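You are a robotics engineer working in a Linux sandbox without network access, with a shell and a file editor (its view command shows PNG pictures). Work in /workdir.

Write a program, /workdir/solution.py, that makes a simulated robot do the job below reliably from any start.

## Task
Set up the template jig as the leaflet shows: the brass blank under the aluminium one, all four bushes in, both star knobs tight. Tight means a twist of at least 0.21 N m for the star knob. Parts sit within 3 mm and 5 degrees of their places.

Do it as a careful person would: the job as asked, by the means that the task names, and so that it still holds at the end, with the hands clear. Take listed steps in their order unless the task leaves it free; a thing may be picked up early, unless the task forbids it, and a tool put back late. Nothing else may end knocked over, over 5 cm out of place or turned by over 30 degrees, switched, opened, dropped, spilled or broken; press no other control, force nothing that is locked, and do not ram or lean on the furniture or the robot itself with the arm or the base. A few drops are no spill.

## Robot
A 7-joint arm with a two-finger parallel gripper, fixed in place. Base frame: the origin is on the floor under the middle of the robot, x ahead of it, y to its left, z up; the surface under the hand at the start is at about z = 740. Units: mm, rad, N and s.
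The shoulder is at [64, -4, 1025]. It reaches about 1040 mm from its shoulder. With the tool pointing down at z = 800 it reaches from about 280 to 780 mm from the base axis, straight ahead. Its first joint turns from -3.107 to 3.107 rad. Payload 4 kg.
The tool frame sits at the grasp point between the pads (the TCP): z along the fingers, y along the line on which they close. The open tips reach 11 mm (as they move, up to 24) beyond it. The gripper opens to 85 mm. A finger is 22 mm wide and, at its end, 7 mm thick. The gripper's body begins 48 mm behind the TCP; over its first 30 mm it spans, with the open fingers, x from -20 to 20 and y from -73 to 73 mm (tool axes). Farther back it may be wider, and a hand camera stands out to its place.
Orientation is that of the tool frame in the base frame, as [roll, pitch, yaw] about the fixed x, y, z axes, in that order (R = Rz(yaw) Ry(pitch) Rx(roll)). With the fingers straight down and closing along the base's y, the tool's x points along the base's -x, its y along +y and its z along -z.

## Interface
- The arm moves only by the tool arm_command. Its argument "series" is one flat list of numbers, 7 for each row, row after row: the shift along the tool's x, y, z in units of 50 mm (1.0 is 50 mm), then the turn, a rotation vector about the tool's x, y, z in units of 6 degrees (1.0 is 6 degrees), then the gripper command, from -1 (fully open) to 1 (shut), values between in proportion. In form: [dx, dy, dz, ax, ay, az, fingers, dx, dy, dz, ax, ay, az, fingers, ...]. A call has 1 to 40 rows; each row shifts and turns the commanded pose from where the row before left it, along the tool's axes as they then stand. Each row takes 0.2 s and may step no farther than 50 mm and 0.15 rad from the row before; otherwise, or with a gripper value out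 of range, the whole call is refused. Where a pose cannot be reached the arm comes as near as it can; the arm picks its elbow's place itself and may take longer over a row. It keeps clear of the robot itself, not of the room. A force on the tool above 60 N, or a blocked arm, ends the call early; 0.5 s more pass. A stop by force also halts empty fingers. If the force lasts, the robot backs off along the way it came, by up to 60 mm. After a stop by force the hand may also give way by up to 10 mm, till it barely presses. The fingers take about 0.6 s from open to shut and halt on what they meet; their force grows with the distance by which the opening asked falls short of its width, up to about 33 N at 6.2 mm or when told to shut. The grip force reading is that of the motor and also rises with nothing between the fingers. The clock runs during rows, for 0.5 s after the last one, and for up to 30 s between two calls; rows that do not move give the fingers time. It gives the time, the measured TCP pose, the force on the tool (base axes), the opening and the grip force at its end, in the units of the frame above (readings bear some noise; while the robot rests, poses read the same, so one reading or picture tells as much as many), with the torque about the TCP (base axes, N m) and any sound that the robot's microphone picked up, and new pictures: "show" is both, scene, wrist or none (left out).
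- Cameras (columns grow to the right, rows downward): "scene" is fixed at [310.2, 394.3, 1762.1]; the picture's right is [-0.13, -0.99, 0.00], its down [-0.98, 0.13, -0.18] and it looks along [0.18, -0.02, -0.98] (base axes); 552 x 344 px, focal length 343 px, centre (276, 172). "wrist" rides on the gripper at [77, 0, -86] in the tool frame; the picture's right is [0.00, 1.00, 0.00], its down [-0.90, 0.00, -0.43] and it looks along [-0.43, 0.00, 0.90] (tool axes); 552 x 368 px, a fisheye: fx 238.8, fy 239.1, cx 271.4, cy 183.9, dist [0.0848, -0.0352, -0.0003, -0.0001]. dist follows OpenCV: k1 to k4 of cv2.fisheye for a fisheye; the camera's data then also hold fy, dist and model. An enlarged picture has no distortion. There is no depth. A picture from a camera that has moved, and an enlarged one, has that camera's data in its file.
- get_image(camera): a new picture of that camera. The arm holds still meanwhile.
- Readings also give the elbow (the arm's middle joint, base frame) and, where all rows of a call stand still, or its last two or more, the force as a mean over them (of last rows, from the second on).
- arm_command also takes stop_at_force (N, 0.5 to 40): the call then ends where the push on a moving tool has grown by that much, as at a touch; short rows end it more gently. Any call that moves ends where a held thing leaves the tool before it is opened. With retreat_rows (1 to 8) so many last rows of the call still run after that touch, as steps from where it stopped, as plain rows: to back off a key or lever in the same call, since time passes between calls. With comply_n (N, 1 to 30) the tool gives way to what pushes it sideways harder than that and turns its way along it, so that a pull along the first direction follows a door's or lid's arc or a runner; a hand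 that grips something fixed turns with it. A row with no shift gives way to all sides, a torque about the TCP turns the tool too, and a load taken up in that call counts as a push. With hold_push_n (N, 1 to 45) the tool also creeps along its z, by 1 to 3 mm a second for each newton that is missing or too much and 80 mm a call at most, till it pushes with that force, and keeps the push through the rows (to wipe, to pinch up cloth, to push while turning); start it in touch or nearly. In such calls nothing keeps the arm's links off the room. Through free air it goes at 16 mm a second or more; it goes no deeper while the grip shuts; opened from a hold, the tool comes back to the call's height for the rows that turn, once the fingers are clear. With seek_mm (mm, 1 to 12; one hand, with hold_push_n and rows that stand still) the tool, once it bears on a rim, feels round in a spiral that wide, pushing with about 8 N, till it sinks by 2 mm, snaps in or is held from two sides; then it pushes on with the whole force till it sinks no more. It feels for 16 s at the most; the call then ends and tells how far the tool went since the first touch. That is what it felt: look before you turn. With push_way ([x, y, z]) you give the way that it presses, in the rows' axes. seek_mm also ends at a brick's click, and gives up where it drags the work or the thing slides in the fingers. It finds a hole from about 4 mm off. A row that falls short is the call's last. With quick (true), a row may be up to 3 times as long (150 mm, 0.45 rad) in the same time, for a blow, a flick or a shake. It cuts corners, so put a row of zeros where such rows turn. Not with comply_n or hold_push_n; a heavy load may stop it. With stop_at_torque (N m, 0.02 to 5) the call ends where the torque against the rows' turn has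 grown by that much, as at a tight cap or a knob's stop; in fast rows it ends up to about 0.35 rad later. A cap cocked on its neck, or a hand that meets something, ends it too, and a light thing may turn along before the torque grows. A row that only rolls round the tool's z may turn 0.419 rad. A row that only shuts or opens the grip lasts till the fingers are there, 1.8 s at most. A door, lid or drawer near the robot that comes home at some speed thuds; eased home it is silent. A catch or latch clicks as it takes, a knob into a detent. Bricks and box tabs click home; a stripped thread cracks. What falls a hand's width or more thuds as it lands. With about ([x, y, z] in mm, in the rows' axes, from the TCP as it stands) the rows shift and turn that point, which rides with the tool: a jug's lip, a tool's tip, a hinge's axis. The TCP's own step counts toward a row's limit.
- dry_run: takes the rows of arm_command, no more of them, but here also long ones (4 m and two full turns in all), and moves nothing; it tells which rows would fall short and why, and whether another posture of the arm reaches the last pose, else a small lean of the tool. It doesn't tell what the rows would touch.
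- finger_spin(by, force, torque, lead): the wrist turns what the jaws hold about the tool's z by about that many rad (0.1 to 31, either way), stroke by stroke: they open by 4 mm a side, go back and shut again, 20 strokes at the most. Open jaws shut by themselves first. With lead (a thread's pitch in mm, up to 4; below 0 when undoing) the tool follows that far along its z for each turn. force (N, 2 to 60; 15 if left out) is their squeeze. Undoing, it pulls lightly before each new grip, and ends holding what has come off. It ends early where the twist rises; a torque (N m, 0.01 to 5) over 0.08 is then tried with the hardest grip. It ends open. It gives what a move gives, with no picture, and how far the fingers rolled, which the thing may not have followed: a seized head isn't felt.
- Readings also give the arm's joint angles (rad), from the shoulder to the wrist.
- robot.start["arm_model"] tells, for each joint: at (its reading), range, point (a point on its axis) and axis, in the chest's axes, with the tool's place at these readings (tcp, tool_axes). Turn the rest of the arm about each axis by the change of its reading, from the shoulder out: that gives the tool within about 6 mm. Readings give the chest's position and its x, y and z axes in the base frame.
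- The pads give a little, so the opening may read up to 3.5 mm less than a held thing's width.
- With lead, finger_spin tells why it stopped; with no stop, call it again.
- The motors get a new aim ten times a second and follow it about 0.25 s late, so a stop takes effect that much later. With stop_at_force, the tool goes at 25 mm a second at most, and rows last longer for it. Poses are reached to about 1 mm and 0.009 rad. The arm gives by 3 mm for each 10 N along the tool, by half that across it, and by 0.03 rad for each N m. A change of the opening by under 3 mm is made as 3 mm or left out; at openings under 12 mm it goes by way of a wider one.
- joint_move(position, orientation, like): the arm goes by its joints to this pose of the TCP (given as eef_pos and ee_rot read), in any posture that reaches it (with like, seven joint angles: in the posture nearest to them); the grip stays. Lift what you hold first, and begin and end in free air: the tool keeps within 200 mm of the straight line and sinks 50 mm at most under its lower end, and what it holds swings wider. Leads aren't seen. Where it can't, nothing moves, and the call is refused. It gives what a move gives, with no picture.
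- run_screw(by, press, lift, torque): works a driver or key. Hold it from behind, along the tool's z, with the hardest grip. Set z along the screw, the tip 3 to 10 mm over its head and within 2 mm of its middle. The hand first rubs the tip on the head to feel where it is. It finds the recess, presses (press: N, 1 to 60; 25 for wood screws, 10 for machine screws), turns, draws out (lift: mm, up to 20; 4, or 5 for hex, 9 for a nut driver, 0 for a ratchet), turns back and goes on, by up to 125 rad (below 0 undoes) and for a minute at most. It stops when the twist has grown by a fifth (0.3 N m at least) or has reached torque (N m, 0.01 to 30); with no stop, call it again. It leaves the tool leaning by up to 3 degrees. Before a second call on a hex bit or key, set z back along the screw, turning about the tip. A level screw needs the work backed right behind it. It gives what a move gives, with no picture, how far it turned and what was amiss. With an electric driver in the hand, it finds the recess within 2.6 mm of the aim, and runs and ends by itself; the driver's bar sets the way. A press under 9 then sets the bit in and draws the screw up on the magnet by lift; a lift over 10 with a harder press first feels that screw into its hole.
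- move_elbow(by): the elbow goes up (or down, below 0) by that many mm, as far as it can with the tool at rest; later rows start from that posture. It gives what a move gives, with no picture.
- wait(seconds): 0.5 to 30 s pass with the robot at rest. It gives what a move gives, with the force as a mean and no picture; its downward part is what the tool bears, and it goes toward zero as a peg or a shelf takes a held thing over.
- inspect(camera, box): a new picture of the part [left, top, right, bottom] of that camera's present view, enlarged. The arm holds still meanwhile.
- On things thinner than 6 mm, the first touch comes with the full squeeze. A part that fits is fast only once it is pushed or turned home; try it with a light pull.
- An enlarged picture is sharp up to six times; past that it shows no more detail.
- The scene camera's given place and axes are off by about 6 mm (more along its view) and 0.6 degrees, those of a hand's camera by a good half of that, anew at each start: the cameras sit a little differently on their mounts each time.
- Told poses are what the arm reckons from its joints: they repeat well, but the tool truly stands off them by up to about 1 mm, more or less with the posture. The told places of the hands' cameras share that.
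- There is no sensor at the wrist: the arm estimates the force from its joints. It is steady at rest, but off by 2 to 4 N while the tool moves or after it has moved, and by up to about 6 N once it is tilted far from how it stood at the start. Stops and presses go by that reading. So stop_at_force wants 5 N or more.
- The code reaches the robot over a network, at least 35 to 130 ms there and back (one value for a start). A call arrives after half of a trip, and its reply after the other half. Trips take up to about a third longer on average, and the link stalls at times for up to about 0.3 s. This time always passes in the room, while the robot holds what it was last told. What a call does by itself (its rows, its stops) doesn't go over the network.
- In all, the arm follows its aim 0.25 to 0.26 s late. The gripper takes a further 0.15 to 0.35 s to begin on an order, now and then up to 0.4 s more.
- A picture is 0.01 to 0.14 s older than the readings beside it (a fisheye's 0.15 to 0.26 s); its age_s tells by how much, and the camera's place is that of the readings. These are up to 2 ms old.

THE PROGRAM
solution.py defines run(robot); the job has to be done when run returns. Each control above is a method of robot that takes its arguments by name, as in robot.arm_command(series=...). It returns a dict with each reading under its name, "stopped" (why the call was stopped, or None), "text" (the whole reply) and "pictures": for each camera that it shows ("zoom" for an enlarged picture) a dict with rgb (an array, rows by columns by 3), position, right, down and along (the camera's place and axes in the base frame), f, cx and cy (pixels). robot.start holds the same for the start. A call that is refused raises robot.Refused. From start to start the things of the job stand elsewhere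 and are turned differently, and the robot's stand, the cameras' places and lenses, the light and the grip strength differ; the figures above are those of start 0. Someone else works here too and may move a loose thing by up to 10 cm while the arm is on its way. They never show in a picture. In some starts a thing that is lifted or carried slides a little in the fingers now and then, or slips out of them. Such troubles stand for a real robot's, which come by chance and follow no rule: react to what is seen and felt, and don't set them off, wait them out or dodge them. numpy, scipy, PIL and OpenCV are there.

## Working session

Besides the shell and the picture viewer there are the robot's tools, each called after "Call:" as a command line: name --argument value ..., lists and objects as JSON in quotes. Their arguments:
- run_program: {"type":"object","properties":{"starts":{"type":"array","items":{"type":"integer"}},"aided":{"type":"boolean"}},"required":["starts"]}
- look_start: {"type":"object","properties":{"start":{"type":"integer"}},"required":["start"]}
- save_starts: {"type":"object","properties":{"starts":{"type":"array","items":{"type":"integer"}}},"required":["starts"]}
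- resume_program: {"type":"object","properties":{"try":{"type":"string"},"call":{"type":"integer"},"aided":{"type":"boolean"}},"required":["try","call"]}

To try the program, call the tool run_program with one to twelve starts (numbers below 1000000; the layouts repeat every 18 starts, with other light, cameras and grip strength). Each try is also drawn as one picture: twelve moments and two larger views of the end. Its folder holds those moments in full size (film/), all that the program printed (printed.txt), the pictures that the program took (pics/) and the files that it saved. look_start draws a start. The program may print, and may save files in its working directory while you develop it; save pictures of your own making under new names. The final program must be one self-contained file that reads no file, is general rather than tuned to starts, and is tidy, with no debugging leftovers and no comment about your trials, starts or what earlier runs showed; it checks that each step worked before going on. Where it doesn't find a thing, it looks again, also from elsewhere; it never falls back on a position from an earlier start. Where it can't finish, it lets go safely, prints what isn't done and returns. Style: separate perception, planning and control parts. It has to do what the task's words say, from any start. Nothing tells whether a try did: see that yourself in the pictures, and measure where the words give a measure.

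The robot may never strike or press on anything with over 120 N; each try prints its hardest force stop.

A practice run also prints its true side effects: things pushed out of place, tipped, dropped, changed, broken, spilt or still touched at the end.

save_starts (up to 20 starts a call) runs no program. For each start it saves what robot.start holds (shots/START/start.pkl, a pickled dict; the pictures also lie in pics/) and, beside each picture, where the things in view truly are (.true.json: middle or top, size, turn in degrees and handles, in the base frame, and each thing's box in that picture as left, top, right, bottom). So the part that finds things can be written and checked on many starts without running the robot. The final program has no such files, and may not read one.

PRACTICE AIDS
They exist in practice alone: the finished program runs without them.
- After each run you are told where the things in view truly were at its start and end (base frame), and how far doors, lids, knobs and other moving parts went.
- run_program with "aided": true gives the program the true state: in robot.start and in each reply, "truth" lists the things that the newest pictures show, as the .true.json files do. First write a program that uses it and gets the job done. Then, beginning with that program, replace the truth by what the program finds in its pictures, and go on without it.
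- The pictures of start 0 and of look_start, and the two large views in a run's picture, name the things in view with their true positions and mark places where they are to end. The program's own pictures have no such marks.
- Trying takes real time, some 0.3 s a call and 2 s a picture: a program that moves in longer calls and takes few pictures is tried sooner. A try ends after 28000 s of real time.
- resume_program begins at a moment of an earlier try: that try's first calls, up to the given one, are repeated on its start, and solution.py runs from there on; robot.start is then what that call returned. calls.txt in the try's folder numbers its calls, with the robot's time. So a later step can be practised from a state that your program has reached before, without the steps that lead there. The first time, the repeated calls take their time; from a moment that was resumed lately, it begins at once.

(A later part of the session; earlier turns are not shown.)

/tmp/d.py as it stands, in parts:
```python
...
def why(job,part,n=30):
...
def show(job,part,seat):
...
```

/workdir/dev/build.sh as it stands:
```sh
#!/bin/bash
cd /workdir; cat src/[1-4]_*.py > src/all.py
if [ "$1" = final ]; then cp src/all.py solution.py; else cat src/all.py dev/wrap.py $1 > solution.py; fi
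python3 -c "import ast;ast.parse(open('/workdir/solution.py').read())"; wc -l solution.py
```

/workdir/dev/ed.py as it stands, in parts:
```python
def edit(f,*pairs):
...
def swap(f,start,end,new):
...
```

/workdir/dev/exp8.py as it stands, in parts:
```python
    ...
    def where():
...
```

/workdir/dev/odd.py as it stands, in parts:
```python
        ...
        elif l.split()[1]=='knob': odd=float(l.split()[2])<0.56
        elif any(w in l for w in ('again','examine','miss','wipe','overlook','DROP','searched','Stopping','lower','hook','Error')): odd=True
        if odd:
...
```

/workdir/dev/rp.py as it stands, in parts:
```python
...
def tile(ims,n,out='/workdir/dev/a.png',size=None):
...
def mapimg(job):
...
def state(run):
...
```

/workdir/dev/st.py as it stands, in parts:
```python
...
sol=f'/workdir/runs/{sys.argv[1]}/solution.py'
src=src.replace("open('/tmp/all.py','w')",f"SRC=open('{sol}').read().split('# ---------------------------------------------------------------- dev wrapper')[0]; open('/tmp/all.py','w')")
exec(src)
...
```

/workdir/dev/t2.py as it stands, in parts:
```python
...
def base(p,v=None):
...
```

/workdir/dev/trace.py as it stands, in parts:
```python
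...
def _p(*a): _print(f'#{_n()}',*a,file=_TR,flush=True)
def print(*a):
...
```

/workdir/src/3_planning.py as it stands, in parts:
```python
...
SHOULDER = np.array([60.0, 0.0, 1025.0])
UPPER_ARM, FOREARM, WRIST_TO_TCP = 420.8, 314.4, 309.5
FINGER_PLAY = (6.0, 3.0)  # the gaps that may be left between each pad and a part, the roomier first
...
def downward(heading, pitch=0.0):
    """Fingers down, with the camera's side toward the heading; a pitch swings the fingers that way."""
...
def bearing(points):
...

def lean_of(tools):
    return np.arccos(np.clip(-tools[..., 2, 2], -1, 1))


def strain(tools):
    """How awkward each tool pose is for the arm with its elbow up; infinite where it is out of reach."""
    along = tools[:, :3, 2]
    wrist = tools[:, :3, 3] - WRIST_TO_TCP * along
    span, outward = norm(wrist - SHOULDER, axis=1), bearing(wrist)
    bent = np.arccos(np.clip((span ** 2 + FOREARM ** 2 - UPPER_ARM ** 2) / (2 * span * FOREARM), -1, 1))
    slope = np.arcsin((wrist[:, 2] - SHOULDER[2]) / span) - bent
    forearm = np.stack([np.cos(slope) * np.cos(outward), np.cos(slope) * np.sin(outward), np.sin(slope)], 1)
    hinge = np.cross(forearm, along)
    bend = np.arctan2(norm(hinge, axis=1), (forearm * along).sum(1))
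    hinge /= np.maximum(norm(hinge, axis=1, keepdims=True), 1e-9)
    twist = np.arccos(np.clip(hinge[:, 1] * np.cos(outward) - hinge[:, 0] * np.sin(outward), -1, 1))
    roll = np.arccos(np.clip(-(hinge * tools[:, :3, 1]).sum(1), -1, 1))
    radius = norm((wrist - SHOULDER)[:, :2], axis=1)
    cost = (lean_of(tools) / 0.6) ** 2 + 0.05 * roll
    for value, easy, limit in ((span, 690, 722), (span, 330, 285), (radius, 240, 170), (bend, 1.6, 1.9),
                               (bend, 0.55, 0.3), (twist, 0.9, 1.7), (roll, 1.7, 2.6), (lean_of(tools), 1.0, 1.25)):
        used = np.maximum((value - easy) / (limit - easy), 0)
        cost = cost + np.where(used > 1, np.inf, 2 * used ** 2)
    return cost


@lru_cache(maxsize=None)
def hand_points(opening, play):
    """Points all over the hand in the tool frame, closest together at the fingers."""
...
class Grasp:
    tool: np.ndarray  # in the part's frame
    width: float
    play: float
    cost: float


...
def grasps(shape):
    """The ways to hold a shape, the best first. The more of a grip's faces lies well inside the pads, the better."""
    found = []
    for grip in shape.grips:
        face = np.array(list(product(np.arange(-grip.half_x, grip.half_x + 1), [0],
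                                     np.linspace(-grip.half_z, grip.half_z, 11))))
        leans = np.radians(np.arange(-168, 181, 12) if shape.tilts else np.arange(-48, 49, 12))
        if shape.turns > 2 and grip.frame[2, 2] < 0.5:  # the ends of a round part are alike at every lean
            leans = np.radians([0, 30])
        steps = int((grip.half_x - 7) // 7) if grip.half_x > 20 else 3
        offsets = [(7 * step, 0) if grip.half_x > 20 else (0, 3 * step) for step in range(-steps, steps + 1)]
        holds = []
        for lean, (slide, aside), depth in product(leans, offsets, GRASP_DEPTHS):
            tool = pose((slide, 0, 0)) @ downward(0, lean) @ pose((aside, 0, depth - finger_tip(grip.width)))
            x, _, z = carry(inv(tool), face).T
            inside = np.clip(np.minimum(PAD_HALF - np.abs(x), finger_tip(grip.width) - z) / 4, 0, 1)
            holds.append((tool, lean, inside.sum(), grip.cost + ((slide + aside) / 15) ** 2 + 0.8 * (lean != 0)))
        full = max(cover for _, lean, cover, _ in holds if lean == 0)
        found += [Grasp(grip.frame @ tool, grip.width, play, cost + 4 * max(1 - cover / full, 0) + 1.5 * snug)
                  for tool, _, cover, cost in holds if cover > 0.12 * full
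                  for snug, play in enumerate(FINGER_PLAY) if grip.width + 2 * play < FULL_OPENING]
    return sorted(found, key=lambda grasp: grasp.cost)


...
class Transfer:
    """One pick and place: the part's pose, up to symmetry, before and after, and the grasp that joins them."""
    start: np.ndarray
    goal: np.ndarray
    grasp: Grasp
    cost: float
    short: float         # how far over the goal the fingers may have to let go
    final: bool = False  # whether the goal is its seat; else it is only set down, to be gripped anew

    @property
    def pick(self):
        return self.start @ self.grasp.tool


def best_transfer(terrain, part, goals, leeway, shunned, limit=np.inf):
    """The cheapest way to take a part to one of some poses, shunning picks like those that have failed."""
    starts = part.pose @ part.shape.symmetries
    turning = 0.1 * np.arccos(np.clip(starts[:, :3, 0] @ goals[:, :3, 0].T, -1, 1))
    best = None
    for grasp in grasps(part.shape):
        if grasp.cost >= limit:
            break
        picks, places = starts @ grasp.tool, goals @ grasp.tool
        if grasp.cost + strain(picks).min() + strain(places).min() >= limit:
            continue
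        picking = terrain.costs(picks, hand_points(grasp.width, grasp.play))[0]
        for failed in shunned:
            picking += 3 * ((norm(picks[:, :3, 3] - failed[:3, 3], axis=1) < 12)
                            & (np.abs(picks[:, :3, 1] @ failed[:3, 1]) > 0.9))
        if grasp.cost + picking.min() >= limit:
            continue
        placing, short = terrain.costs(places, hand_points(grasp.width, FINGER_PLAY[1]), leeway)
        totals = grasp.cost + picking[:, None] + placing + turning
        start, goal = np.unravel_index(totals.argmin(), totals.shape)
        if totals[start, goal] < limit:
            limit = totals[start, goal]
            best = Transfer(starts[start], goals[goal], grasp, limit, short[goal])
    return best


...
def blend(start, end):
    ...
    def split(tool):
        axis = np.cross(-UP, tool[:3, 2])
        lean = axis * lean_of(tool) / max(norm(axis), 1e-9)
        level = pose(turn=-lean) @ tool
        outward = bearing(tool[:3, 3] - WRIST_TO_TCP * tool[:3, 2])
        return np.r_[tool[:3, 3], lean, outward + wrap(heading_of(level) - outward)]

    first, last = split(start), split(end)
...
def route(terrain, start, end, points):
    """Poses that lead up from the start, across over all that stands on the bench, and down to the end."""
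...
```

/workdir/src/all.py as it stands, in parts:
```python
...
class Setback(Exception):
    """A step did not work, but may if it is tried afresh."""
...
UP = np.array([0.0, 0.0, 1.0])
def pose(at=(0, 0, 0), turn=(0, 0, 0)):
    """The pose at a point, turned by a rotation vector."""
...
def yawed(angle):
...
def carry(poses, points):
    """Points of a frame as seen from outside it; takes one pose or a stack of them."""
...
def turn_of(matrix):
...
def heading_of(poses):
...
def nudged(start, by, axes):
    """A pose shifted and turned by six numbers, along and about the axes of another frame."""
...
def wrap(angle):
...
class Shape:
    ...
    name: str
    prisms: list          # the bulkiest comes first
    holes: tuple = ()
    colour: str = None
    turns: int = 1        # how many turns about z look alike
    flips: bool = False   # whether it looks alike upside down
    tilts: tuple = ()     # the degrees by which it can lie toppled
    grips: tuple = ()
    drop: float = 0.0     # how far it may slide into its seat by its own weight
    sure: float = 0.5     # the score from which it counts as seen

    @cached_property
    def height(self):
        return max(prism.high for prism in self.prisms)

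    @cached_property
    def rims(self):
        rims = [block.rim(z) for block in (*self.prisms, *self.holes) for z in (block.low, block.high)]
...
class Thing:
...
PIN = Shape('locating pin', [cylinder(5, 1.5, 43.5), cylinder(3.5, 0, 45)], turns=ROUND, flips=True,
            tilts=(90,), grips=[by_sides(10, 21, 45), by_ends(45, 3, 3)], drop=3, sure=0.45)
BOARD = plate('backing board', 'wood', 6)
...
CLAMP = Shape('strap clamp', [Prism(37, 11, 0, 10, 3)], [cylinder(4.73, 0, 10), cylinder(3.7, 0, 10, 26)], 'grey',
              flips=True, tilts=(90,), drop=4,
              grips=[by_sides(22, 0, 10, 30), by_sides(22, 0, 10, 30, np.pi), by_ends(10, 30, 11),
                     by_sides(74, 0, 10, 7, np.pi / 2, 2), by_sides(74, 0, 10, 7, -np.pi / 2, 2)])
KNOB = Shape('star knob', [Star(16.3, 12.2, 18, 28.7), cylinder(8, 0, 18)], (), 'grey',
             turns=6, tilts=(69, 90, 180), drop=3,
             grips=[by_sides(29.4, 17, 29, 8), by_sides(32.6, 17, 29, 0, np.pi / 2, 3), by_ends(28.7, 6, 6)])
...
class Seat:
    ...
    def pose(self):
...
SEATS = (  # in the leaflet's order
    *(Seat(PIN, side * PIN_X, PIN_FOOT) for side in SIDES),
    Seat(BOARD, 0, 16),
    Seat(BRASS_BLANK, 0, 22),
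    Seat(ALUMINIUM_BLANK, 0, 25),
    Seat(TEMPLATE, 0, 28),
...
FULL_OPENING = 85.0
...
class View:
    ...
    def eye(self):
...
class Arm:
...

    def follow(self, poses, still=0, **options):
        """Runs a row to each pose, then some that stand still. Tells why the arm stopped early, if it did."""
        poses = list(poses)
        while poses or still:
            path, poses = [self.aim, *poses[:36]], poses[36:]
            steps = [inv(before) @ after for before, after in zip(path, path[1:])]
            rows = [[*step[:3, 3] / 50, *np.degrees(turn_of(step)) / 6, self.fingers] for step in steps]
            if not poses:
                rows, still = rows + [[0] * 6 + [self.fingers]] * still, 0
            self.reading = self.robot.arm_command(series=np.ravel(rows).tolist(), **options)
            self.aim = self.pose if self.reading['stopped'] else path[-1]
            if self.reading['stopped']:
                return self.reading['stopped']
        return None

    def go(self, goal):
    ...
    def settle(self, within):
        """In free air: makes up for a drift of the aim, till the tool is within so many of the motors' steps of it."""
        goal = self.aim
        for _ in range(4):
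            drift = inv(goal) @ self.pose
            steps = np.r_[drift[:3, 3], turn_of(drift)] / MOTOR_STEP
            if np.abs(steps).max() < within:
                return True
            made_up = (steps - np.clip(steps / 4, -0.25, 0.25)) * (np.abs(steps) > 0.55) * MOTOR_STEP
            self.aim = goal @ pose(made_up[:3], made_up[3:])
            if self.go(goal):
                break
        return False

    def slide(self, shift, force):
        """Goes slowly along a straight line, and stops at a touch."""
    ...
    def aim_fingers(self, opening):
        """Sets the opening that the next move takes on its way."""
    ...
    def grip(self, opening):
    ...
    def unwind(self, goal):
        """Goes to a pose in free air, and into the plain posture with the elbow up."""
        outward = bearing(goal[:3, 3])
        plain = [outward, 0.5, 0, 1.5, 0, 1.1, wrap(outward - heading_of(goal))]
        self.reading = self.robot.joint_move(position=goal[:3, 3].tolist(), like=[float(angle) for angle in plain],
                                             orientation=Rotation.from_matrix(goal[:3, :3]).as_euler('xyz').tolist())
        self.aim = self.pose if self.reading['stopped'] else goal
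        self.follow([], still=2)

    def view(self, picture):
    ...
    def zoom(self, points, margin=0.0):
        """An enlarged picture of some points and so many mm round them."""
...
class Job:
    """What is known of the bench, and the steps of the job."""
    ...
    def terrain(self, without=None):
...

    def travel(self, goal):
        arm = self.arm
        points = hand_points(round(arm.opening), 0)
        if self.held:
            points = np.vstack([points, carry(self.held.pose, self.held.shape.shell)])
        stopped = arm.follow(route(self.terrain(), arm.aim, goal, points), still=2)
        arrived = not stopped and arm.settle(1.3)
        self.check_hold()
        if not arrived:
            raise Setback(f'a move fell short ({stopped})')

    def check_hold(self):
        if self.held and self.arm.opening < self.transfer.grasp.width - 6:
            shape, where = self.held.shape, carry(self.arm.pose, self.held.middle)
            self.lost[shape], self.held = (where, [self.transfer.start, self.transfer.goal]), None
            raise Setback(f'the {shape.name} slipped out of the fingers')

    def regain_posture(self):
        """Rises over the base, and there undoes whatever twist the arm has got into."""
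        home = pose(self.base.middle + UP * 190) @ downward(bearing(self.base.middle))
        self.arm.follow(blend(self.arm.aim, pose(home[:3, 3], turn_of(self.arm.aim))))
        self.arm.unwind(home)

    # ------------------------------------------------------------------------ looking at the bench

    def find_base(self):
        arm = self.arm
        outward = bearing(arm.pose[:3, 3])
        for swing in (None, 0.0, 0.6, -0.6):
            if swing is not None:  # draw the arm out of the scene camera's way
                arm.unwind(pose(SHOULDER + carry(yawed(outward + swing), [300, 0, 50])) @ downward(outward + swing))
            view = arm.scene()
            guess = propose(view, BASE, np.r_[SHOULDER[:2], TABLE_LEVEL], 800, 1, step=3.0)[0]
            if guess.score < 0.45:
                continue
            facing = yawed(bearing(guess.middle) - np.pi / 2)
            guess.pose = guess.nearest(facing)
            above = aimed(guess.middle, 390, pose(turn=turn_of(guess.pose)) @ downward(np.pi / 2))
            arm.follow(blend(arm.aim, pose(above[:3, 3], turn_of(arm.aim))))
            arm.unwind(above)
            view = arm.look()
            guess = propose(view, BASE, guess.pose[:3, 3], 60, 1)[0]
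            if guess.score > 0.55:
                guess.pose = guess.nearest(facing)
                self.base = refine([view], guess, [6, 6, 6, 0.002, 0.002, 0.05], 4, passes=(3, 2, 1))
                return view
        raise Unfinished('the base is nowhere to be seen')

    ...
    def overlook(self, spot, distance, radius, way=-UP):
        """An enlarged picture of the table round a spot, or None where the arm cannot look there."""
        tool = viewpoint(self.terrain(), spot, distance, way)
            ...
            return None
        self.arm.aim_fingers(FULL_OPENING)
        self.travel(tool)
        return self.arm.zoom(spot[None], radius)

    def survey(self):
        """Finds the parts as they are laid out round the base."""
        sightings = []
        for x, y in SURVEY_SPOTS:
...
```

```bash
cd /workdir && python3 - <<'E'
import pickle,numpy as np,glob
np.set_printoptions(precision=2,suppress=True,linewidth=200)
L=pickle.load(open('/workdir/runs/035_start101/log.pkl','rb'))
for i,(n,k,o) in enumerate(L[:31]):
    if 'joint angles' in o: print(i,n[:6],o['eef_pos'],o['ee_rot'],np.array(o['joint angles']))
print([ (j['range']) for j in L[0][2]['arm_model']['joints']] if isinstance(L[0][2]['arm_model'],dict) and 'joints' in L[0][2]['arm_model'] else L[0][2]['arm_model'])
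L=pickle.load(open('/workdir/runs/035_start103/log.pkl','rb'))
for i,(n,k,o) in list(enumerate(L))[74:94]:
    if 'joint angles' in o: print(i,n[:6],o['eef_pos'],o['ee_rot'],np.array(o['joint angles']))
for d in sorted(glob.glob('/workdir/runs/03[45]_*')):
    L=pickle.load(open(d+'/log.pkl','rb')); Q=np.array([o['joint angles'] for n,k,o in L if 'joint angles' in o])
    print(d[-8:],'min',Q.min(0),'max',Q.max(0),sum('out of reach' in o.get('text','') for n,k,o in L))
E
```

```text
0 start [444.6, 116.9, 1010.6] [-3.14, 0.0, -3.14] [-0.27  0.35 -0.77  1.66  0.26  1.24  2.59]
2 arm_co [477.0, 213.3, 1071.2] [-3.138, 0.0, -3.14] [ 0.02  0.48 -0.76  1.28  0.33  1.5   2.4 ]
3 joint_ [477.5, 213.0, 1071.6] [-3.142, -0.002, 0.002] [ 0.66  0.38  0.3   1.31 -0.11  1.47 -0.37]
4 arm_co [477.5, 212.9, 1071.6] [-3.142, 0.0, 0.002] [ 0.66  0.38  0.3   1.31 -0.11  1.47 -0.37]
6 arm_co [309.9, 207.6, 989.6] [3.14, -0.6, -0.002] [ 1.15 -0.05 -0.06  2.31  0.8   0.83 -1.76]
8 arm_co [423.7, 207.4, 915.5] [-3.141, -0.201, -0.003] [ 0.59  0.31 -0.01  1.97  0.18  0.7  -0.73]
10 arm_co [501.7, 225.7, 865.5] [-3.142, -0.052, -1.574] [ 0.71  0.65  0.35  1.58 -0.2   0.97 -1.89]
12 arm_co [502.4, 331.8, 839.3] [3.138, -0.653, -1.569] [ 1.02  1.19  0.5   0.76  0.02  1.7  -2.28]
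14 arm_co [388.8, 207.5, 808.2] [3.136, -0.698, -0.002] [ 1.23  0.66  0.3   2.53 -0.81 -0.57 -0.22]
16 arm_co [501.0, 189.2, 865.0] [-3.141, -0.051, 1.567] [ 0.48  0.59  0.17  1.68 -0.18  0.87  1.34]
18 arm_co [501.3, 91.6, 851.5] [3.141, -0.55, 1.565] [-0.26  0.65 -0.15  1.83 -0.63  0.85  2.17]
20 arm_co [349.3, 394.5, 982.1] [3.14, -0.148, 0.937] [ 1.31  0.41  0.54  1.62 -0.26  1.03  0.23]
22 arm_co [330.1, 172.8, 982.4] [3.141, -0.15, 0.569] [ 1.23 -0.02  0.66  2.11  0.01  0.9   0.  ]
24 arm_co [333.5, -74.8, 982.1] [-3.142, -0.15, 0.696] [ 1.17 -0.35  1.28  2.15  0.27  1.    0.68]
26 arm_co [577.9, -27.2, 982.0] [-3.142, -0.147, -0.054] [ 2.51 -0.57  2.27  1.53  0.5   1.12 -0.37]
28 arm_co [583.6, 186.2, 981.7] [3.138, -0.149, 0.335] [ 2.94 -0.67  2.22  1.39  0.6   1.2  -0.41]
30 arm_co [588.8, 289.4, 981.8] [-3.14, -0.148, 0.485] [ 3.06 -1.04  1.65  1.2   1.13  1.57 -0.64]
{'at': [-0.27245, 0.35465, -0.77353, 1.65422, 0.26093, 1.23918, 2.5878], 'range': [[-3.05433, 3.05433], [-2.19911, 2.19911], [-3.05433, 3.05433], [0.03491, 2.53073], [-3.05433, 3.05433], [-2.04204, 2.04204], [-3.05433, 3.05433]], 'point': [[60.0, 0.0, -128.4], [58.6, -5.2, 0.0], [127.2, -31.0, 197.3], [194.8, -45.1, 396.1], [359.4, 64.3, 329.8], [444.4, 117.3, 295.2], [444.4, 117.2, 127.8]], 'axis': [[0.0, 0.0, 1.0], [0.269, 0.9631, 0.0], [-0.3345, 0.0934, -0.9378], [-0.4386, 0.8653, 0.2427], [-0.8033, -0.4985, 0.3258], [-0.5277, 0.8495, -0.0013], [-0.0004, 0.0012, 1.0]], 'slides': [False, False, False, False, False, False, False], 'tcp': [444.5, 117.0, -14.3], 'tool_axes': [[-1.0, -0.002, -0.0004], [-0.002, 1.0, -0.0012], [0.0004, -0.0012, -1.0]]}
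74 arm_co [501.8, 210.7, 836.2] [-3.138, 0.0, 1.569] [ 1.03  0.86  1.01  1.67  2.33 -1.09 -1.34]
76 arm_co [487.1, -44.2, 852.7] [-3.138, 0.0, 1.569] [ 0.55  0.72  1.02  1.87  2.41 -0.99 -0.77]
78 arm_co [486.8, -45.0, 796.5] [-3.138, 0.0, 1.569] [ 0.49  0.81  0.93  1.92  2.29 -0.87 -0.68]
79 arm_co [486.8, -44.7, 767.7] [-3.138, 0.0, 1.569] [ 0.46  0.86  0.87  1.93  2.23 -0.82 -0.64]
80 arm_co [486.5, -44.7, 768.0] [-3.138, 0.002, 1.569] [ 0.46  0.86  0.87  1.93  2.23 -0.82 -0.64]
81 arm_co [487.3, -44.5, 788.6] [-3.14, 0.005, 1.569] [ 0.48  0.82  0.91  1.92  2.27 -0.85 -0.68]
82 arm_co [484.9, -47.2, 924.4] [-3.14, 0.248, 1.075] [ 0.79  0.82  1.33  1.68  2.57 -1.28 -1.43]
84 arm_co [488.7, -47.3, 924.3] [-3.141, 0.248, 2.25] [ 0.8   0.49  1.08  1.95  2.75 -0.79 -0.45]
86 arm_co [484.5, -42.2, 924.0] [-3.117, 0.236, -1.204] [ 0.5   1.24  1.87  1.7   1.94 -2.05 -3.06]
87 arm_co [483.8, -42.4, 923.8] [-3.115, 0.239, -1.203] [ 0.5   1.24  1.87  1.7   1.95 -2.05 -3.06]
88 arm_co [482.7, -42.9, 923.9] [-3.115, 0.239, -1.211] [ 0.5   1.24  1.87  1.71  1.95 -2.05 -3.06]
89 arm_co [481.3, -43.5, 922.6] [-3.114, 0.239, -1.22] [ 0.5   1.24  1.87  1.72  1.95 -2.04 -3.06]
90 arm_co [481.4, -43.5, 922.6] [-3.115, 0.239, -1.22] [ 0.5   1.24  1.87  1.71  1.95 -2.04 -3.06]
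91 arm_co [421.8, 175.5, 919.3] [3.126, -0.172, 0.501] [ 1.41  1.    1.83  2.05  2.03 -1.44 -1.94]
92 arm_co [437.2, 179.3, 921.2] [-3.14, -0.152, 0.45] [ 1.36  1.02  1.81  1.98  2.03 -1.49 -2.01]
_start15 min [-2.27 -0.02 -1.06  0.42 -0.91 -0.41 -2.82] max [-0.11  1.51  1.1   2.44  1.07  1.87  2.05] 0
_start16 min [-0.62 -1.03 -0.96  0.31 -0.82 -0.19 -3.04] max [2.45 1.57 1.39 2.39 0.99 2.05 3.06] 2
4_start7 min [-2.28 -0.01 -1.06  0.4  -1.66 -0.43 -2.81] max [-0.1   1.46  1.11  2.44  0.98  1.85  2.43] 0
4_start9 min [-0.78 -0.03 -1.6   0.34 -0.73 -0.18 -3.05] max [1.93 1.78 0.96 2.4  1.68 1.98 2.67] 0
start100 min [-0.63 -0.02 -0.98  0.37 -0.49 -0.21 -2.27] max [2.32 1.37 1.13 2.4  0.84 1.95 2.61] 0
start101 min [-0.27 -1.04 -0.77  0.76 -0.81 -0.57 -2.28] max [3.06 1.19 2.27 2.53 1.13 1.7  2.59] 5
start102 min [-0.63 -0.02 -0.97  0.32 -0.75 -0.16 -3.01] max [1.86 1.37 0.96 2.38 0.74 1.99 2.59] 0
start103 min [ 0.28 -0.03  0.01  0.71 -0.23 -2.05 -3.07] max [1.86 1.4  2.15 2.52 2.88 1.73 2.71] 65
start104 min [-2.29 -0.01 -1.08  0.46 -0.9  -0.44 -2.83] max [-0.11  1.34  1.09  2.45  0.84  1.83  1.53] 0
start105 min [-2.28 -0.03 -1.05  0.45 -0.9  -0.44 -2.83] max [-0.14  1.34  1.11  2.45  0.83  1.85  1.66] 0
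start106 min [-0.65 -0.99 -0.99  0.41 -0.75 -0.22 -3.04] max [2.43 1.4  1.38 2.41 1.3  2.05 3.06] 2
start107 min [-2.29 -0.01 -1.07  0.44 -0.9  -0.44 -2.82] max [-0.1   1.33  1.1   2.45  0.84  1.85  1.81] 0
start108 min [-0.62 -0.03 -0.97  0.28 -0.75 -0.19 -3.02] max [2.31 1.39 1.13 2.39 0.69 2.01 2.6 ] 0
start109 min [-2.26 -0.01 -1.03  0.33 -0.91 -0.41 -2.8 ] max [-0.1   1.37  1.08  2.43  0.81  1.93  1.46] 0
start110 min [-1.98 -0.21 -0.36  0.4  -1.11 -0.53 -2.89] max [0.01 1.31 1.31 2.53 0.84 1.7  2.15] 0
start111 min [-2.22 -0.08 -1.    0.38 -0.93 -0.25 -2.86] max [0.24 1.36 1.13 2.41 0.78 1.94 1.3 ] 0
```

```bash
cd /workdir && python3 dev/st.py 035_start100 | tail -1 && cat > /tmp/t.py <<'E'
exec(open('/tmp/d.py').read())
job=state('035_start100')
S=pickle.load(open('/workdir/dev/state/035_start100.pkl','rb')); job.ground.__dict__.update(S['ground'])
part=[p for p in job.loose if p.shape is CLAMP][0]
why(job,part,8)
im=mapimg(job); im[(job.ground.backdrop>5000)[::-1]]=(0,0,255)
a=cv2.resize(im,None,fx=.55,fy=.55)
w=[cv2.resize(job.log[i][2]['pictures'][k]['rgb'][...,::-1],None,fx=1,fy=1) for i,k in ((5,'wrist'),(7,'wrist'))]
tile([a,np.vstack(w)[:a.shape[0]]],2)
E
python3 /tmp/t.py
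```

```text
the strap clamp lies where the hand cannot get at it 222
strap clamp [-334.44  -15.49    5.  ]
   (74, 24, 75, 60) (9865.4, 0.6, 0.5, np.float64(7.4), [107.0, 23.0, -78.0], [-381.0, 28.0, 135.0])
   (74, 12, 75, 60) (9885.4, 0.1, 0.1, np.float64(7.5), [81.0, 0.0, -78.0], [-392.0, 8.0, 115.0])
   (22, 12, -15, -30) (9949.8, 2.2, inf, np.float64(5.6), [-20.0, -42.0, -26.0], [-379.0, -14.0, 50.0])
   (22, 12, -15, 150) (9949.8, 2.2, inf, np.float64(5.6), [20.0, 42.0, -26.0], [-379.0, -14.0, 50.0])
   (22, 24, -15, -30) (9953.8, 1.7, 2.1, np.float64(4.3), [-20.0, -42.0, -40.0], [-381.0, -17.0, 46.0])
   (22, 24, -15, 150) (9954.2, 1.7, 2.2, np.float64(7.5), [20.0, 42.0, -26.0], [-381.0, -17.0, 46.0])
   (22, 36, -15, -30) (9970.7, 2.2, 2.3, np.float64(4.4), [-20.0, -42.0, -26.0], [-381.0, -19.0, 29.0])
   (22, 36, -15, 150) (9972.4, 2.1, 2.3, np.float64(7.7), [20.0, 42.0, -12.0], [-381.0, -18.0, 28.0])
```

View /workdir/dev/a.png

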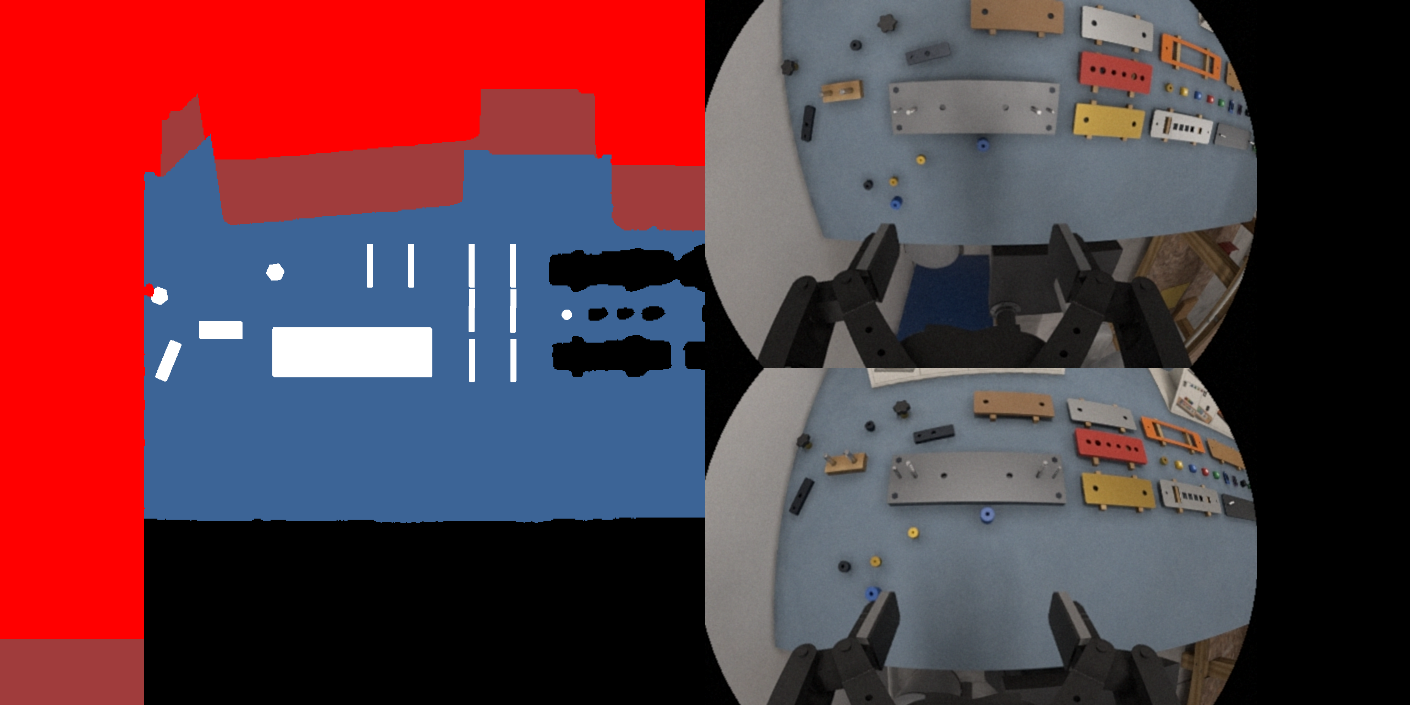

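```bash
cd /workdir && grep -i "clamp\|knob at" runs/022_start10/trace.txt | cut -c1-200; diff <(sed -n '/^def strain/,/^    return cost/p' runs/022_start10/solution.py) <(sed -n '/^def strain/,/^    return cost/p' src/3_planning.py); grep -n "^CLAMP" -A4 runs/022_start10/solution.py; cat > /tmp/t.py <<'E'
exec(open('/tmp/d.py').read())
for r in ('022_start10','035_start100'):
    S=pickle.load(open(f'/workdir/dev/state/{r}.pkl','rb')); w=S['ground']['walls']
    print(r,[int(np.flatnonzero(w[640+y,:640]).max()-640) for y in range(-200,200,25)], S['base'][1][:3,3])
E
python3 /tmp/t.py; ls dev/tp*.py; head -c 1500 dev/tp11.py
```

```text
#205 PICK strap clamp at [592.4  336.53 745.11] tilt 0.0 cost 3.4 lean 0.0/0.0 play 6.0 short 0.0  sight 0.86
#210 Trying again: the strap clamp slipped out of the fingers.
#216 Stopping: the strap clamp lies where the hand cannot take it.
#218 Not done: strap clamp not in place; strap clamp not in place; star knob not in place; star knob not in place; star knob not tight; star knob not tight
309:CLAMP = Shape('strap clamp', [Prism(37, 11, 0, 10, 3)], [cylinder(4.73, 0, 10), cylinder(3.7, 0, 10, 26)], 'grey',
310-              flips=True, tilts=(90,), drop=4,
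311-              grips=[Grip(22, 0, 10, 30), Grip(22, 0, 10, 30, np.pi), Grip(74, 0, 10, 7, np.pi / 2, 2),
312-                     Grip(74, 0, 10, 7, -np.pi / 2, 2)])
313-KNOB = Shape('star knob', [Star(16.3, 12.2, 18, 28.7), cylinder(8, 0, 18)], (), 'grey',
022_start10 [-379, -379, -377, -379, -377, -379, -379, -379, -379, -379, -379, -379, -367, -369, -379, -379] [500.85 260.18 739.76]
035_start100 [-379, -379, -379, -379, -377, -379, -379, -379, -379, -379, -379, -379, -367, -369, -379, -379] [500.45 260.22 739.72]
dev/tp1.py
dev/tp10.py
dev/tp11.py
dev/tp2.py
dev/tp3.py
dev/tp4.py
dev/tp5.py
dev/tp6.py
dev/tp7.py
dev/tp8.py
dev/tp9.py
exec(open('/workdir/dev/tp10.py').read().split("if __name__")[0])
for run in sys.argv[1:]:
    job,V=survey_views(run); it=iter(V); job.overlook=lambda *a: next(it); t0=time.time(); job.survey()
    T=truth(int(run.split('start')[1])); used=set(); err=[]; miss=[]
    for t in T:
        c=[(norm(p.middle-t.middle),p) for p in job.loose if p.shape is t.shape]
        d,p=min(c,key=lambda x:x[0]) if c else (99,None)
        if d<4: used.add(p); err.append((round(p.score,2),t.shape.name[:5]))
        else: miss.append((t.shape.name,t.middle.round(0).tolist()))
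    print(run,round(time.time()-t0),'low',sorted(err)[:5],'MISS',miss,'EXTRA',[(p.shape.name,p.middle.round(0).tolist(),round(p.score,2)) for p in job.loose+job.fixtures if p not in used and p.score and p.shape is not HOLDER])
```

```bash
cd /workdir && cat dev/ed.py && python3 - <<'E'
import sys; sys.path.insert(0,'/workdir/dev')
from ed import *
swap(3,'def strain(tools):','@lru_cache(maxsize=None)\ndef hand_points','''def wrist_of(tools):
    return tools[..., :3, 3] - WRIST_TO_TCP * tools[..., :3, 2]


def swivel_of(tools):
    """How far the camera's side is turned from pointing away from the robot, leaving aside any lean."""
    heading = np.arctan2(tools[..., 1, 0] + tools[..., 0, 1], tools[..., 0, 0] - tools[..., 1, 1])
    return wrap(heading - bearing(wrist_of(tools)))


def strain(tools):
    """How awkward each tool pose is for the arm with its elbow up; infinite where it is out of reach."""
    along, wrist, swivel = tools[:, :3, 2], wrist_of(tools), swivel_of(tools)
    span, outward = norm(wrist - SHOULDER, axis=1), bearing(wrist)
    bent = np.arccos(np.clip((span ** 2 + FOREARM ** 2 - UPPER_ARM ** 2) / (2 * span * FOREARM), -1, 1))
    slope = np.arcsin((wrist[:, 2] - SHOULDER[2]) / span) - bent
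    forearm = np.stack([np.cos(slope) * np.cos(outward), np.cos(slope) * np.sin(outward), np.sin(slope)], 1)
    hinge = np.cross(forearm, along)
    bend = np.arctan2(norm(hinge, axis=1), (forearm * along).sum(1))
    hinge /= np.maximum(norm(hinge, axis=1, keepdims=True), 1e-9)
    twist = np.arccos(np.clip(hinge[:, 1] * np.cos(outward) - hinge[:, 0] * np.sin(outward), -1, 1))
    roll = np.arctan2((hinge * tools[:, :3, 0]).sum(1), -(hinge * tools[:, :3, 1]).sum(1))
    roll = np.maximum(np.abs(swivel + wrap(roll - swivel)), np.abs(swivel))
    radius = norm((wrist - SHOULDER)[:, :2], axis=1)
    cost = (lean_of(tools) / 0.6) ** 2 + 0.05 * roll + 4 * np.maximum(roll - 2.2, 0)
    for value, easy, limit in ((span, 690, 722), (span, 330, 285), (radius, 240, 170), (bend, 1.6, 1.9),
                               (bend, 0.55, 0.3), (twist, 0.9, 1.7), (roll, 1.7, 3.0), (lean_of(tools), 1.0, 1.25)):
        used = np.maximum((value - easy) / (limit - easy), 0)
        cost = cost + np.where(used > 1, np.inf, 2 * used ** 2)
    return cost


''')
edit(3,'''        axis = np.cross(-UP, tool[:3, 2])
        lean = axis * lean_of(tool) / max(norm(axis), 1e-9)
        level = pose(turn=-lean) @ tool
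        outward = bearing(tool[:3, 3] - WRIST_TO_TCP * tool[:3, 2])
        return np.r_[tool[:3, 3], lean, outward + wrap(heading_of(level) - outward)]
''','''        axis = np.cross(-UP, tool[:3, 2])
        lean = axis * lean_of(tool) / max(norm(axis), 1e-9)
        return np.r_[tool[:3, 3], lean, bearing(wrist_of(tool)) + swivel_of(tool)]
''')
E
cat > /tmp/t.py <<'E'
exec(open('/tmp/d.py').read())
rng=np.random.default_rng(0)
# signed roll check: roll == swivel for upright tools
T=np.array([pose((500,200,800))@downward(h) for h in (-2,-1,0,1,2,3)]); print(swivel_of(T),strain(T))
t=pose((500,200,800),(0.3,0.4,0))@downward(1.0); print(swivel_of(t)+bearing(wrist_of(t)))
for run in sys.argv[1:]:
    job=state(run); S=pickle.load(open(f'/workdir/dev/state/{run}.pkl','rb')); job.ground.__dict__.update(S['ground'])
    job.loose=[]; job.fixtures=[]; job.ground.clutter*=0; w=job.ground.walls; wx=np.flatnonzero(w[640-50,:640]).max()-640; print(run,'wall',wx,job.base.pose[:3,3])
    T=job.terrain(); goal=job.base.pose@SEATS[12].pose
    for y in (-150,0,150):
      for d in (30,45,60,80):
        row=''
        for a in range(0,180,10):
            def ok(da): 
                p=Thing(CLAMP,job.base.pose@pose((wx+d,y,0),UP*np.radians(a+da)))
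                return best_transfer(T,p,job.base.pose@pose((-100,-150,0))@np.array([yawed(h) for h in np.arange(6)]),1.5,[],40) is not None
            row+='.' if ok(0) else 'a' if ok(12) or ok(-12) else 'X'
        print(y,d,row,flush=True)
E
python3 dev/st.py 035_start104 32 | tail -1; (timeout 550 python3 /tmp/t.py 035_start100 > /tmp/o1 & timeout 550 python3 /tmp/t.py 035_start104 > /tmp/o2; wait); paste /tmp/o1 /tmp/o2
```

```text
def edit(f,*pairs):
    p='/workdir/src/'+{1:'1_models.py',2:'2_perception.py',3:'3_planning.py',4:'4_control.py'}[f]; s=open(p).read()
    for a,b in zip(pairs[::2],pairs[1::2]):
        assert s.count(a)==1,(s.count(a),a)
        s=s.replace(a,b)
    open(p,'w').write(s)
def swap(f,start,end,new):
    p='/workdir/src/'+{1:'1_models.py',2:'2_perception.py',3:'3_planning.py',4:'4_control.py'}[f]; s=open(p).read()
    assert s.count(start)==1,(s.count(start),start)
    i=s.index(start); j=s.index(end,i+1) if end else len(s)
    open(p,'w').write(s[:i]+new+s[j:])
log ended 33
[-2.43 -1.43 -0.43  0.57  1.57  2.57] [1.65 0.07 0.02 0.03 0.08 2.52]	[-2.43 -1.43 -0.43  0.57  1.57  2.57] [1.65 0.07 0.02 0.03 0.08 2.52]
0.9999999999999999	0.9999999999999999
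035_start100 wall -379 [500.45 260.22 739.72]	035_start104 wall -379 [ 259.76 -501.05  739.45]
-150 30 .....aaa.....a.aa.	-150 30 .....aa......aXa..
-150 45 .......a.......aa.	-150 45 ...............a..
-150 60 ................a.	-150 60 ..................
-150 80 ..................	-150 80 ..................
0 30 ....aXa......aaa..	0 30 ....aXa......aa...
0 45 .....aa...........	0 45 ....aa............
	0 60 .....a............
```

```bash
cd /workdir && python3 - <<'E'
import sys; sys.path.insert(0,'/workdir/dev')
from ed import *
edit(1,"""    drop: float = 0.0     # how far it may slide into its seat by its own weight
""","""    skews: tuple = (0,)   # the angles by which the jaws may come down askew, to turn it square as they close
    drop: float = 0.0     # how far it may slide into its seat by its own weight
""","flips=True, tilts=(90,), drop=4,","flips=True, tilts=(90,), skews=(0, 0.2, -0.2), drop=4,")
edit(3,"""    tool: np.ndarray  # in the part's frame
    width: float
""","""    tool: np.ndarray  # in the part's frame
    turn: np.ndarray  # what the closing jaws do to the part
    width: float
""","""            holds.append((tool, lean, inside.sum(), grip.cost + ((slide + aside) / 15) ** 2 + 0.8 * (lean != 0)))
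        full = max(cover for _, lean, cover, _ in holds if lean == 0)
        found += [Grasp(grip.frame @ tool, grip.width, play, cost + 4 * max(1 - cover / full, 0) + 1.5 * snug)
                  for tool, _, cover, cost in holds if cover > 0.12 * full
                  for snug, play in enumerate(FINGER_PLAY) if grip.width + 2 * play < FULL_OPENING]
""","""            holds.append((tool, lean, slide + aside, inside.sum()))
        full = max(cover for _, lean, _, cover in holds if lean == 0)
        for (tool, lean, offset, cover), skew in product(holds, shape.skews):
            if cover > 0.12 * full:
                cost = grip.cost + (offset / 15) ** 2 + 0.8 * (lean != 0) + 4 * max(1 - cover / full, 0) + 25 * abs(skew)
                turn = nudged(np.eye(4), np.r_[0, 0, 0, skew * UP], grip.frame @ pose((offset, 0, 0)))
                found += [Grasp(grip.frame @ tool, turn, grip.width, play, cost + 1.5 * snug)
                          for snug, play in enumerate(FINGER_PLAY) if grip.width + 2 * play < FULL_OPENING]
""","""    starts = part.pose @ part.shape.symmetries
    turning = 0.1 * np.arccos(np.clip(starts[:, :3, 0] @ goals[:, :3, 0].T, -1, 1))
""","""    alike = part.pose @ part.shape.symmetries
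    turning = 0.1 * np.arccos(np.clip(alike[:, :3, 0] @ goals[:, :3, 0].T, -1, 1))
""","""        picks, places = starts @ grasp.tool, goals @ grasp.tool
""","""        starts = alike @ grasp.turn
        picks, places = starts @ grasp.tool, goals @ grasp.tool
""")
edit(3,"""                cost = grip.cost + (offset / 15) ** 2 + 0.8 * (lean != 0) + 4 * max(1 - cover / full, 0) + 25 * abs(skew)
""","""                cost = grip.cost + (offset / 15) ** 2 + 0.8 * (lean != 0) + 5 * (skew != 0)
                cost += 4 * max(1 - cover / full, 0)
""")
edit(4,"""    def follow(self, poses""",'''    @property
    def twisted(self):
        """Whether the shoulder or the wrist has flipped over, which leaves the joints little range."""
        return np.abs(self.reading['joint angles'])[[2, 4]].max() > 1.75

    def follow(self, poses''',
"""            if self.go(goal):
                break
        return False
""","""            if self.go(goal):
                break
        self.aim = self.pose
        return False
""",
"""        outward = bearing(goal[:3, 3])
        plain = [outward, 0.5, 0, 1.5, 0, 1.1, wrap(outward - heading_of(goal))]
        self.reading = self.robot.joint_move(position=goal[:3, 3].tolist(), like=[float(angle) for angle in plain],
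                                             orientation=Rotation.from_matrix(goal[:3, :3]).as_euler('xyz').tolist())
        self.aim = self.pose if self.reading['stopped'] else goal
        self.follow([], still=2)
""","""        plain = np.array([bearing(goal[:3, 3]), 0.5, 0, 1.5, 0, 1.1, swivel_of(goal)])
        angles = Rotation.from_matrix(goal[:3, :3]).as_euler('xyz')
        try:
            self.reading = self.robot.joint_move(position=goal[:3, 3].tolist(), orientation=angles.tolist(),
                                                 like=plain.tolist())
        except self.robot.Refused:
            self.aim = self.pose
            self.go(goal)
        else:
            self.aim = self.pose if self.reading['stopped'] else goal
            self.follow([], still=2)
""")
swap(4,"    def travel(self, goal):","    def check_hold",'''    def cross_to(self, goal):
        """Goes to a pose, over all that stands on the bench. Tells whether it got there."""
        arm = self.arm
        points = hand_points(round(arm.opening), 0)
        if self.held:
            points = np.vstack([points, carry(self.held.pose, self.held.shape.shell)])
        arrived = not arm.follow(route(self.terrain(), arm.aim, goal, points), still=2) and arm.settle(1.3)
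        self.check_hold()
        return arrived

    def travel(self, goal):
        if self.arm.twisted or not self.cross_to(goal):
            self.regain_posture()
            if not self.cross_to(goal):
                raise Setback('a move fell short')

''')
swap(4,"    def regain_posture(self):","    # ---------------------------------------------------------------",'''    def regain_posture(self):
        """Draws the hand back from the walls, and there undoes whatever twist the arm has got into."""
        home = yawed(bearing(self.base.middle)) @ pose((430, 0, -60)) @ downward(0)
        home[:3, 3] += SHOULDER
        self.cross_to(pose(home[:3, 3], turn_of(self.arm.aim)))
        self.arm.unwind(home)

''')
edit(4,"""        self.arm.aim_fingers(FULL_OPENING)
        self.travel(tool)
        return self.arm.zoom(spot[None], radius)
""","""        self.arm.aim_fingers(FULL_OPENING)
        try:
            self.travel(tool)
        except Setback:
            return None
        return self.arm.zoom(spot[None], radius)
""")
edit(3,"def lean_of(tools):",'''def drawn_in(outward, radius, height):
    """Fingers down, so far out from the shoulder and so high over it."""
    return pose(SHOULDER) @ yawed(outward) @ pose((radius, 0, height)) @ downward(0)


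def lean_of(tools):''')
edit(4,"""        home = yawed(bearing(self.base.middle)) @ pose((430, 0, -60)) @ downward(0)
        home[:3, 3] += SHOULDER
""","""        home = drawn_in(bearing(self.base.middle), 430, -60)
""","arm.unwind(pose(SHOULDER + carry(yawed(outward + swing), [300, 0, 50])) @ downward(outward + swing))","arm.unwind(drawn_in(outward + swing, 300, 50))")
E
cat >> dev/trace.py <<'E'
_rp=Job.regain_posture
def _rp2(s): q=s.arm.reading['joint angles']; _rp(s); _p('  regain',np.array(q),'->',np.array(s.arm.reading['joint angles']))
Job.regain_posture=_rp2
E
sed -i "s/'wipe','overlook'/'wipe','regain','overlook'/" dev/odd.py
cat > /tmp/t.py <<'E'
exec(open('/tmp/d.py').read())
job=state('035_start100')
S=pickle.load(open('/workdir/dev/state/035_start100.pkl','rb')); job.ground.__dict__.update(S['ground'])
for s in (CLAMP,PIN,KNOB,BOARD): t0=time.time(); print(s.name,len(grasps(s)),round(time.time()-t0,1))
for part in job.loose:
    t=show(job,part,SEATS[13 if part.shape is CLAMP else 14]); print(np.degrees(turn_of(t.grasp.turn)),swivel_of(t.pick),swivel_of(t.goal@t.grasp.tool))
E
python3 /tmp/t.py; python3 dev/st.py 035_start103 81 | tail -1;  python3 dev/st.py 035_start101 | tail -1
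```

```text
strap clamp 49884 1.6
locating pin 3792 0.2
star knob 7156 0.4
backing board 3058 0.2
strap clamp cost 12.0 w 74 play 3.0 lean 12/12 final False short 0.0 -> tilt 0 28.6
[0. 0. 0.] -2.8888070462412188 -1.7036455293313757
star knob cost 5.7 w 29.4 play 6.0 lean 24/24 final True short 0.0 -> tilt 0 1.4
[0. 0. 0.] -2.7099877026255843 -1.635242535894744
star knob cost 1.0 w 29.4 play 6.0 lean 0/0 final True short 0.0 -> tilt 0 0.0
[0. 0. 0.] 0.038230417355233026 0.17366053631402956
log ended 82
a move fell short (None) 34
```

```bash
cd /workdir && python3 dev/mkres.py 035_start100 "last=16"
```

```text
1876 solution.py
```

Call:
resume_program --try "035_start100" --call 222

```text
start 100: the program ran to its end; ended at 948 s after 84 calls; force stops 0; side effects: none; picture: runs/036_start100/film.png
truly, at the start (base frame, mm): locating pin middle [541.0, 478.0, 766.0], turned -90.0 degrees; brown backing board middle [658.0, 190.0, 755.0], turned -90.0 degrees; brass blank middle [486.0, 5.0, 753.0], turned -90.0 degrees; long aluminium blank middle [658.0, 5.0, 753.0], turned -90.0 degrees; red drill template middle [576.0, 5.0, 756.0], turned -91.0 degrees; large drill bush middle [619.0, 463.0, 749.0], turned 102.0 degrees; small drill bush middle [362.0, 417.0, 749.0], turned 139.0 degrees; small drill bush middle [407.0, 358.0, 749.0], turned -4.0 degrees; large drill bush middle [354.0, 474.0, 749.0], turned -30.0 degrees; blue heel spacer middle [434.0, 244.0, 750.0], turned -118.0 degrees; strap clamp middle [592.0, 337.0, 745.0], turned 102.0 degrees; blue heel spacer middle [312.0, 420.0, 750.0], turned -175.0 degrees; strap clamp middle [486.0, 595.0, 745.0], turned 157.0 degrees; star knob middle [604.0, 611.0, 754.0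], turned -111.0 degrees; star knob middle [647.0, 399.0, 754.0], turned 96.0 degrees
truly, at the end (base frame, mm): locating pin middle [501.0, 313.0, 767.0], turned -90.0 degrees; locating pin middle [501.0, 207.0, 767.0], turned -90.0 degrees; brown backing board middle [501.0, 260.0, 759.0], turned -90.0 degrees; brass blank middle [501.0, 260.0, 763.0], turned -90.0 degrees; long aluminium blank middle [502.0, 260.0, 766.0], turned -90.0 degrees; red drill template middle [501.0, 260.0, 772.0], turned -90.0 degrees; large drill bush middle [502.0, 226.0, 777.0], turned 103.0 degrees; small drill bush middle [501.0, 271.0, 777.0], turned 137.0 degrees; small drill bush middle [501.0, 249.0, 777.0], turned -1.0 degrees; large drill bush middle [501.0, 294.0, 777.0], turned -30.0 degrees; strap clamp middle [501.0, 160.0, 781.0], turned -90.0 degrees; blue heel spacer middle [501.0, 386.0, 766.0], turned -174.0 degrees; strap clamp middle [502.0, 360.0, 781.0], turned 91.0 degrees; star knob middle [501.0, 360.0, 801.0], turned -81.0 degrees; star knob middle [501.0, 160.0, 801.0], turned 50.0 degrees; brass thumb nut middle [569.0, -130.0, 746.0], turned 0.0 degrees
The jig is set up and both knobs are tight.
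calls 85 real 542 cpu 69
```

```bash
cd /workdir && cut -c1-200 runs/036_start100/trace.txt; python3 dev/mkres.py 035_start103 "last=4"
```

```text
#2 PICK strap clamp at [485.51 594.8  744.69] tilt 0.0 cost 12.0 lean 12.0/12.0 play 3.0 short 0.0 ASIDE sight 0.80
#8   hand 0.76 off [-0.54  0.13  0.28] [ 0.  -0.1 -0. ] guide 0.21 [0. 0.]
#10   down [-0.93 -0.05 -0.11] of 5.5 F [-0.1, 1.1, 2.5] 
#14   back 0.82 off [-0.97 -0.38 -0.11] [0.  0.  0.2]
#16 PICK strap clamp at [356.07 427.49 745.04] tilt 0.0 cost 2.4 lean 0.0/0.0 play 6.0 short 0.0  sight 0.80
#22   hand 0.77 off [0.03 0.11 0.09] [0.  0.1 0. ] guide 0.31 [-0.13  0.04]
#25   down [0.41 0.45 0.61] of 32.2 F [-0.9, -0.3, 3.4] 
#29   back 0.79 off [0.1  0.21 0.54] [0.1 0.  0.1]
#31 PICK star knob at [646.3  399.38 753.91] tilt 0.0 cost 1.0 lean 0.0/0.0 play 6.0 short 0.0  sight 0.73
#37   hand 0.58 off [-0.47  0.12  0.41] [-0.  -0.2  0. ] guide 0.37 [ 0.03 -0.01]
#40   down [-0.47 -0.55 -0.1 ] of 14.5 F [-0.6, 0.5, 4.3] 
#44   back 0.68 off [-0.2  -0.15 -0.09] [ 0.   0.  -0.3]
#47   spin [500.9 160.  830.2] 16.406 None
#48   spin [500.7 159.9 827.9] 15.708 None
#49   spin [500.5 160.7 825.5] 5.62 the twist at the wrist rose to the torque asked fo
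#53   knob 0.62 off [ 0.16  0.37 -0.92]
#56   regain [ 0.8   0.62  0.7   1.71 -0.46  0.98 -2.2 ] -> [ 0.47  0.37 -0.09  1.68  0.03  1.09 -0.03]
#58 PICK star knob at [603.14 611.21 753.63] tilt 0.0 cost 5.8 lean 24.0/24.0 play 6.0 short 0.0  sight 0.70
#64   hand 0.64 off [-0.35  0.04 -0.02] [-0.   0.1  0. ] guide 0.40 [ 0.16 -0.13]
#66   down [-0.77  0.14  0.18] of 14.5 F [-1.5, 0.2, 3.5] 
#70   back 0.71 off [-0.72  0.2  -0.28] [ 0.   0.  -0.5]
#73   spin [501.2 360.2 830.2] 15.708 None
#74   spin [500.7 360.2 827.7] 15.708 None
#75   spin [499.8 359.5 826.6] 6.946 the twist at the wrist rose to the torque asked fo
#79   knob 0.65 off [-0.25 -0.38 -0.46]
#82   regain [ 0.6   0.76 -0.16  1.28  0.13  1.11 -0.09] -> [ 0.42  0.38 -0.16  1.67  0.07  1.1  -0.06]
#84 The jig is set up and both knobs are tight.
#84 calls 85 real 542 cpu 69
1876 solution.py
```

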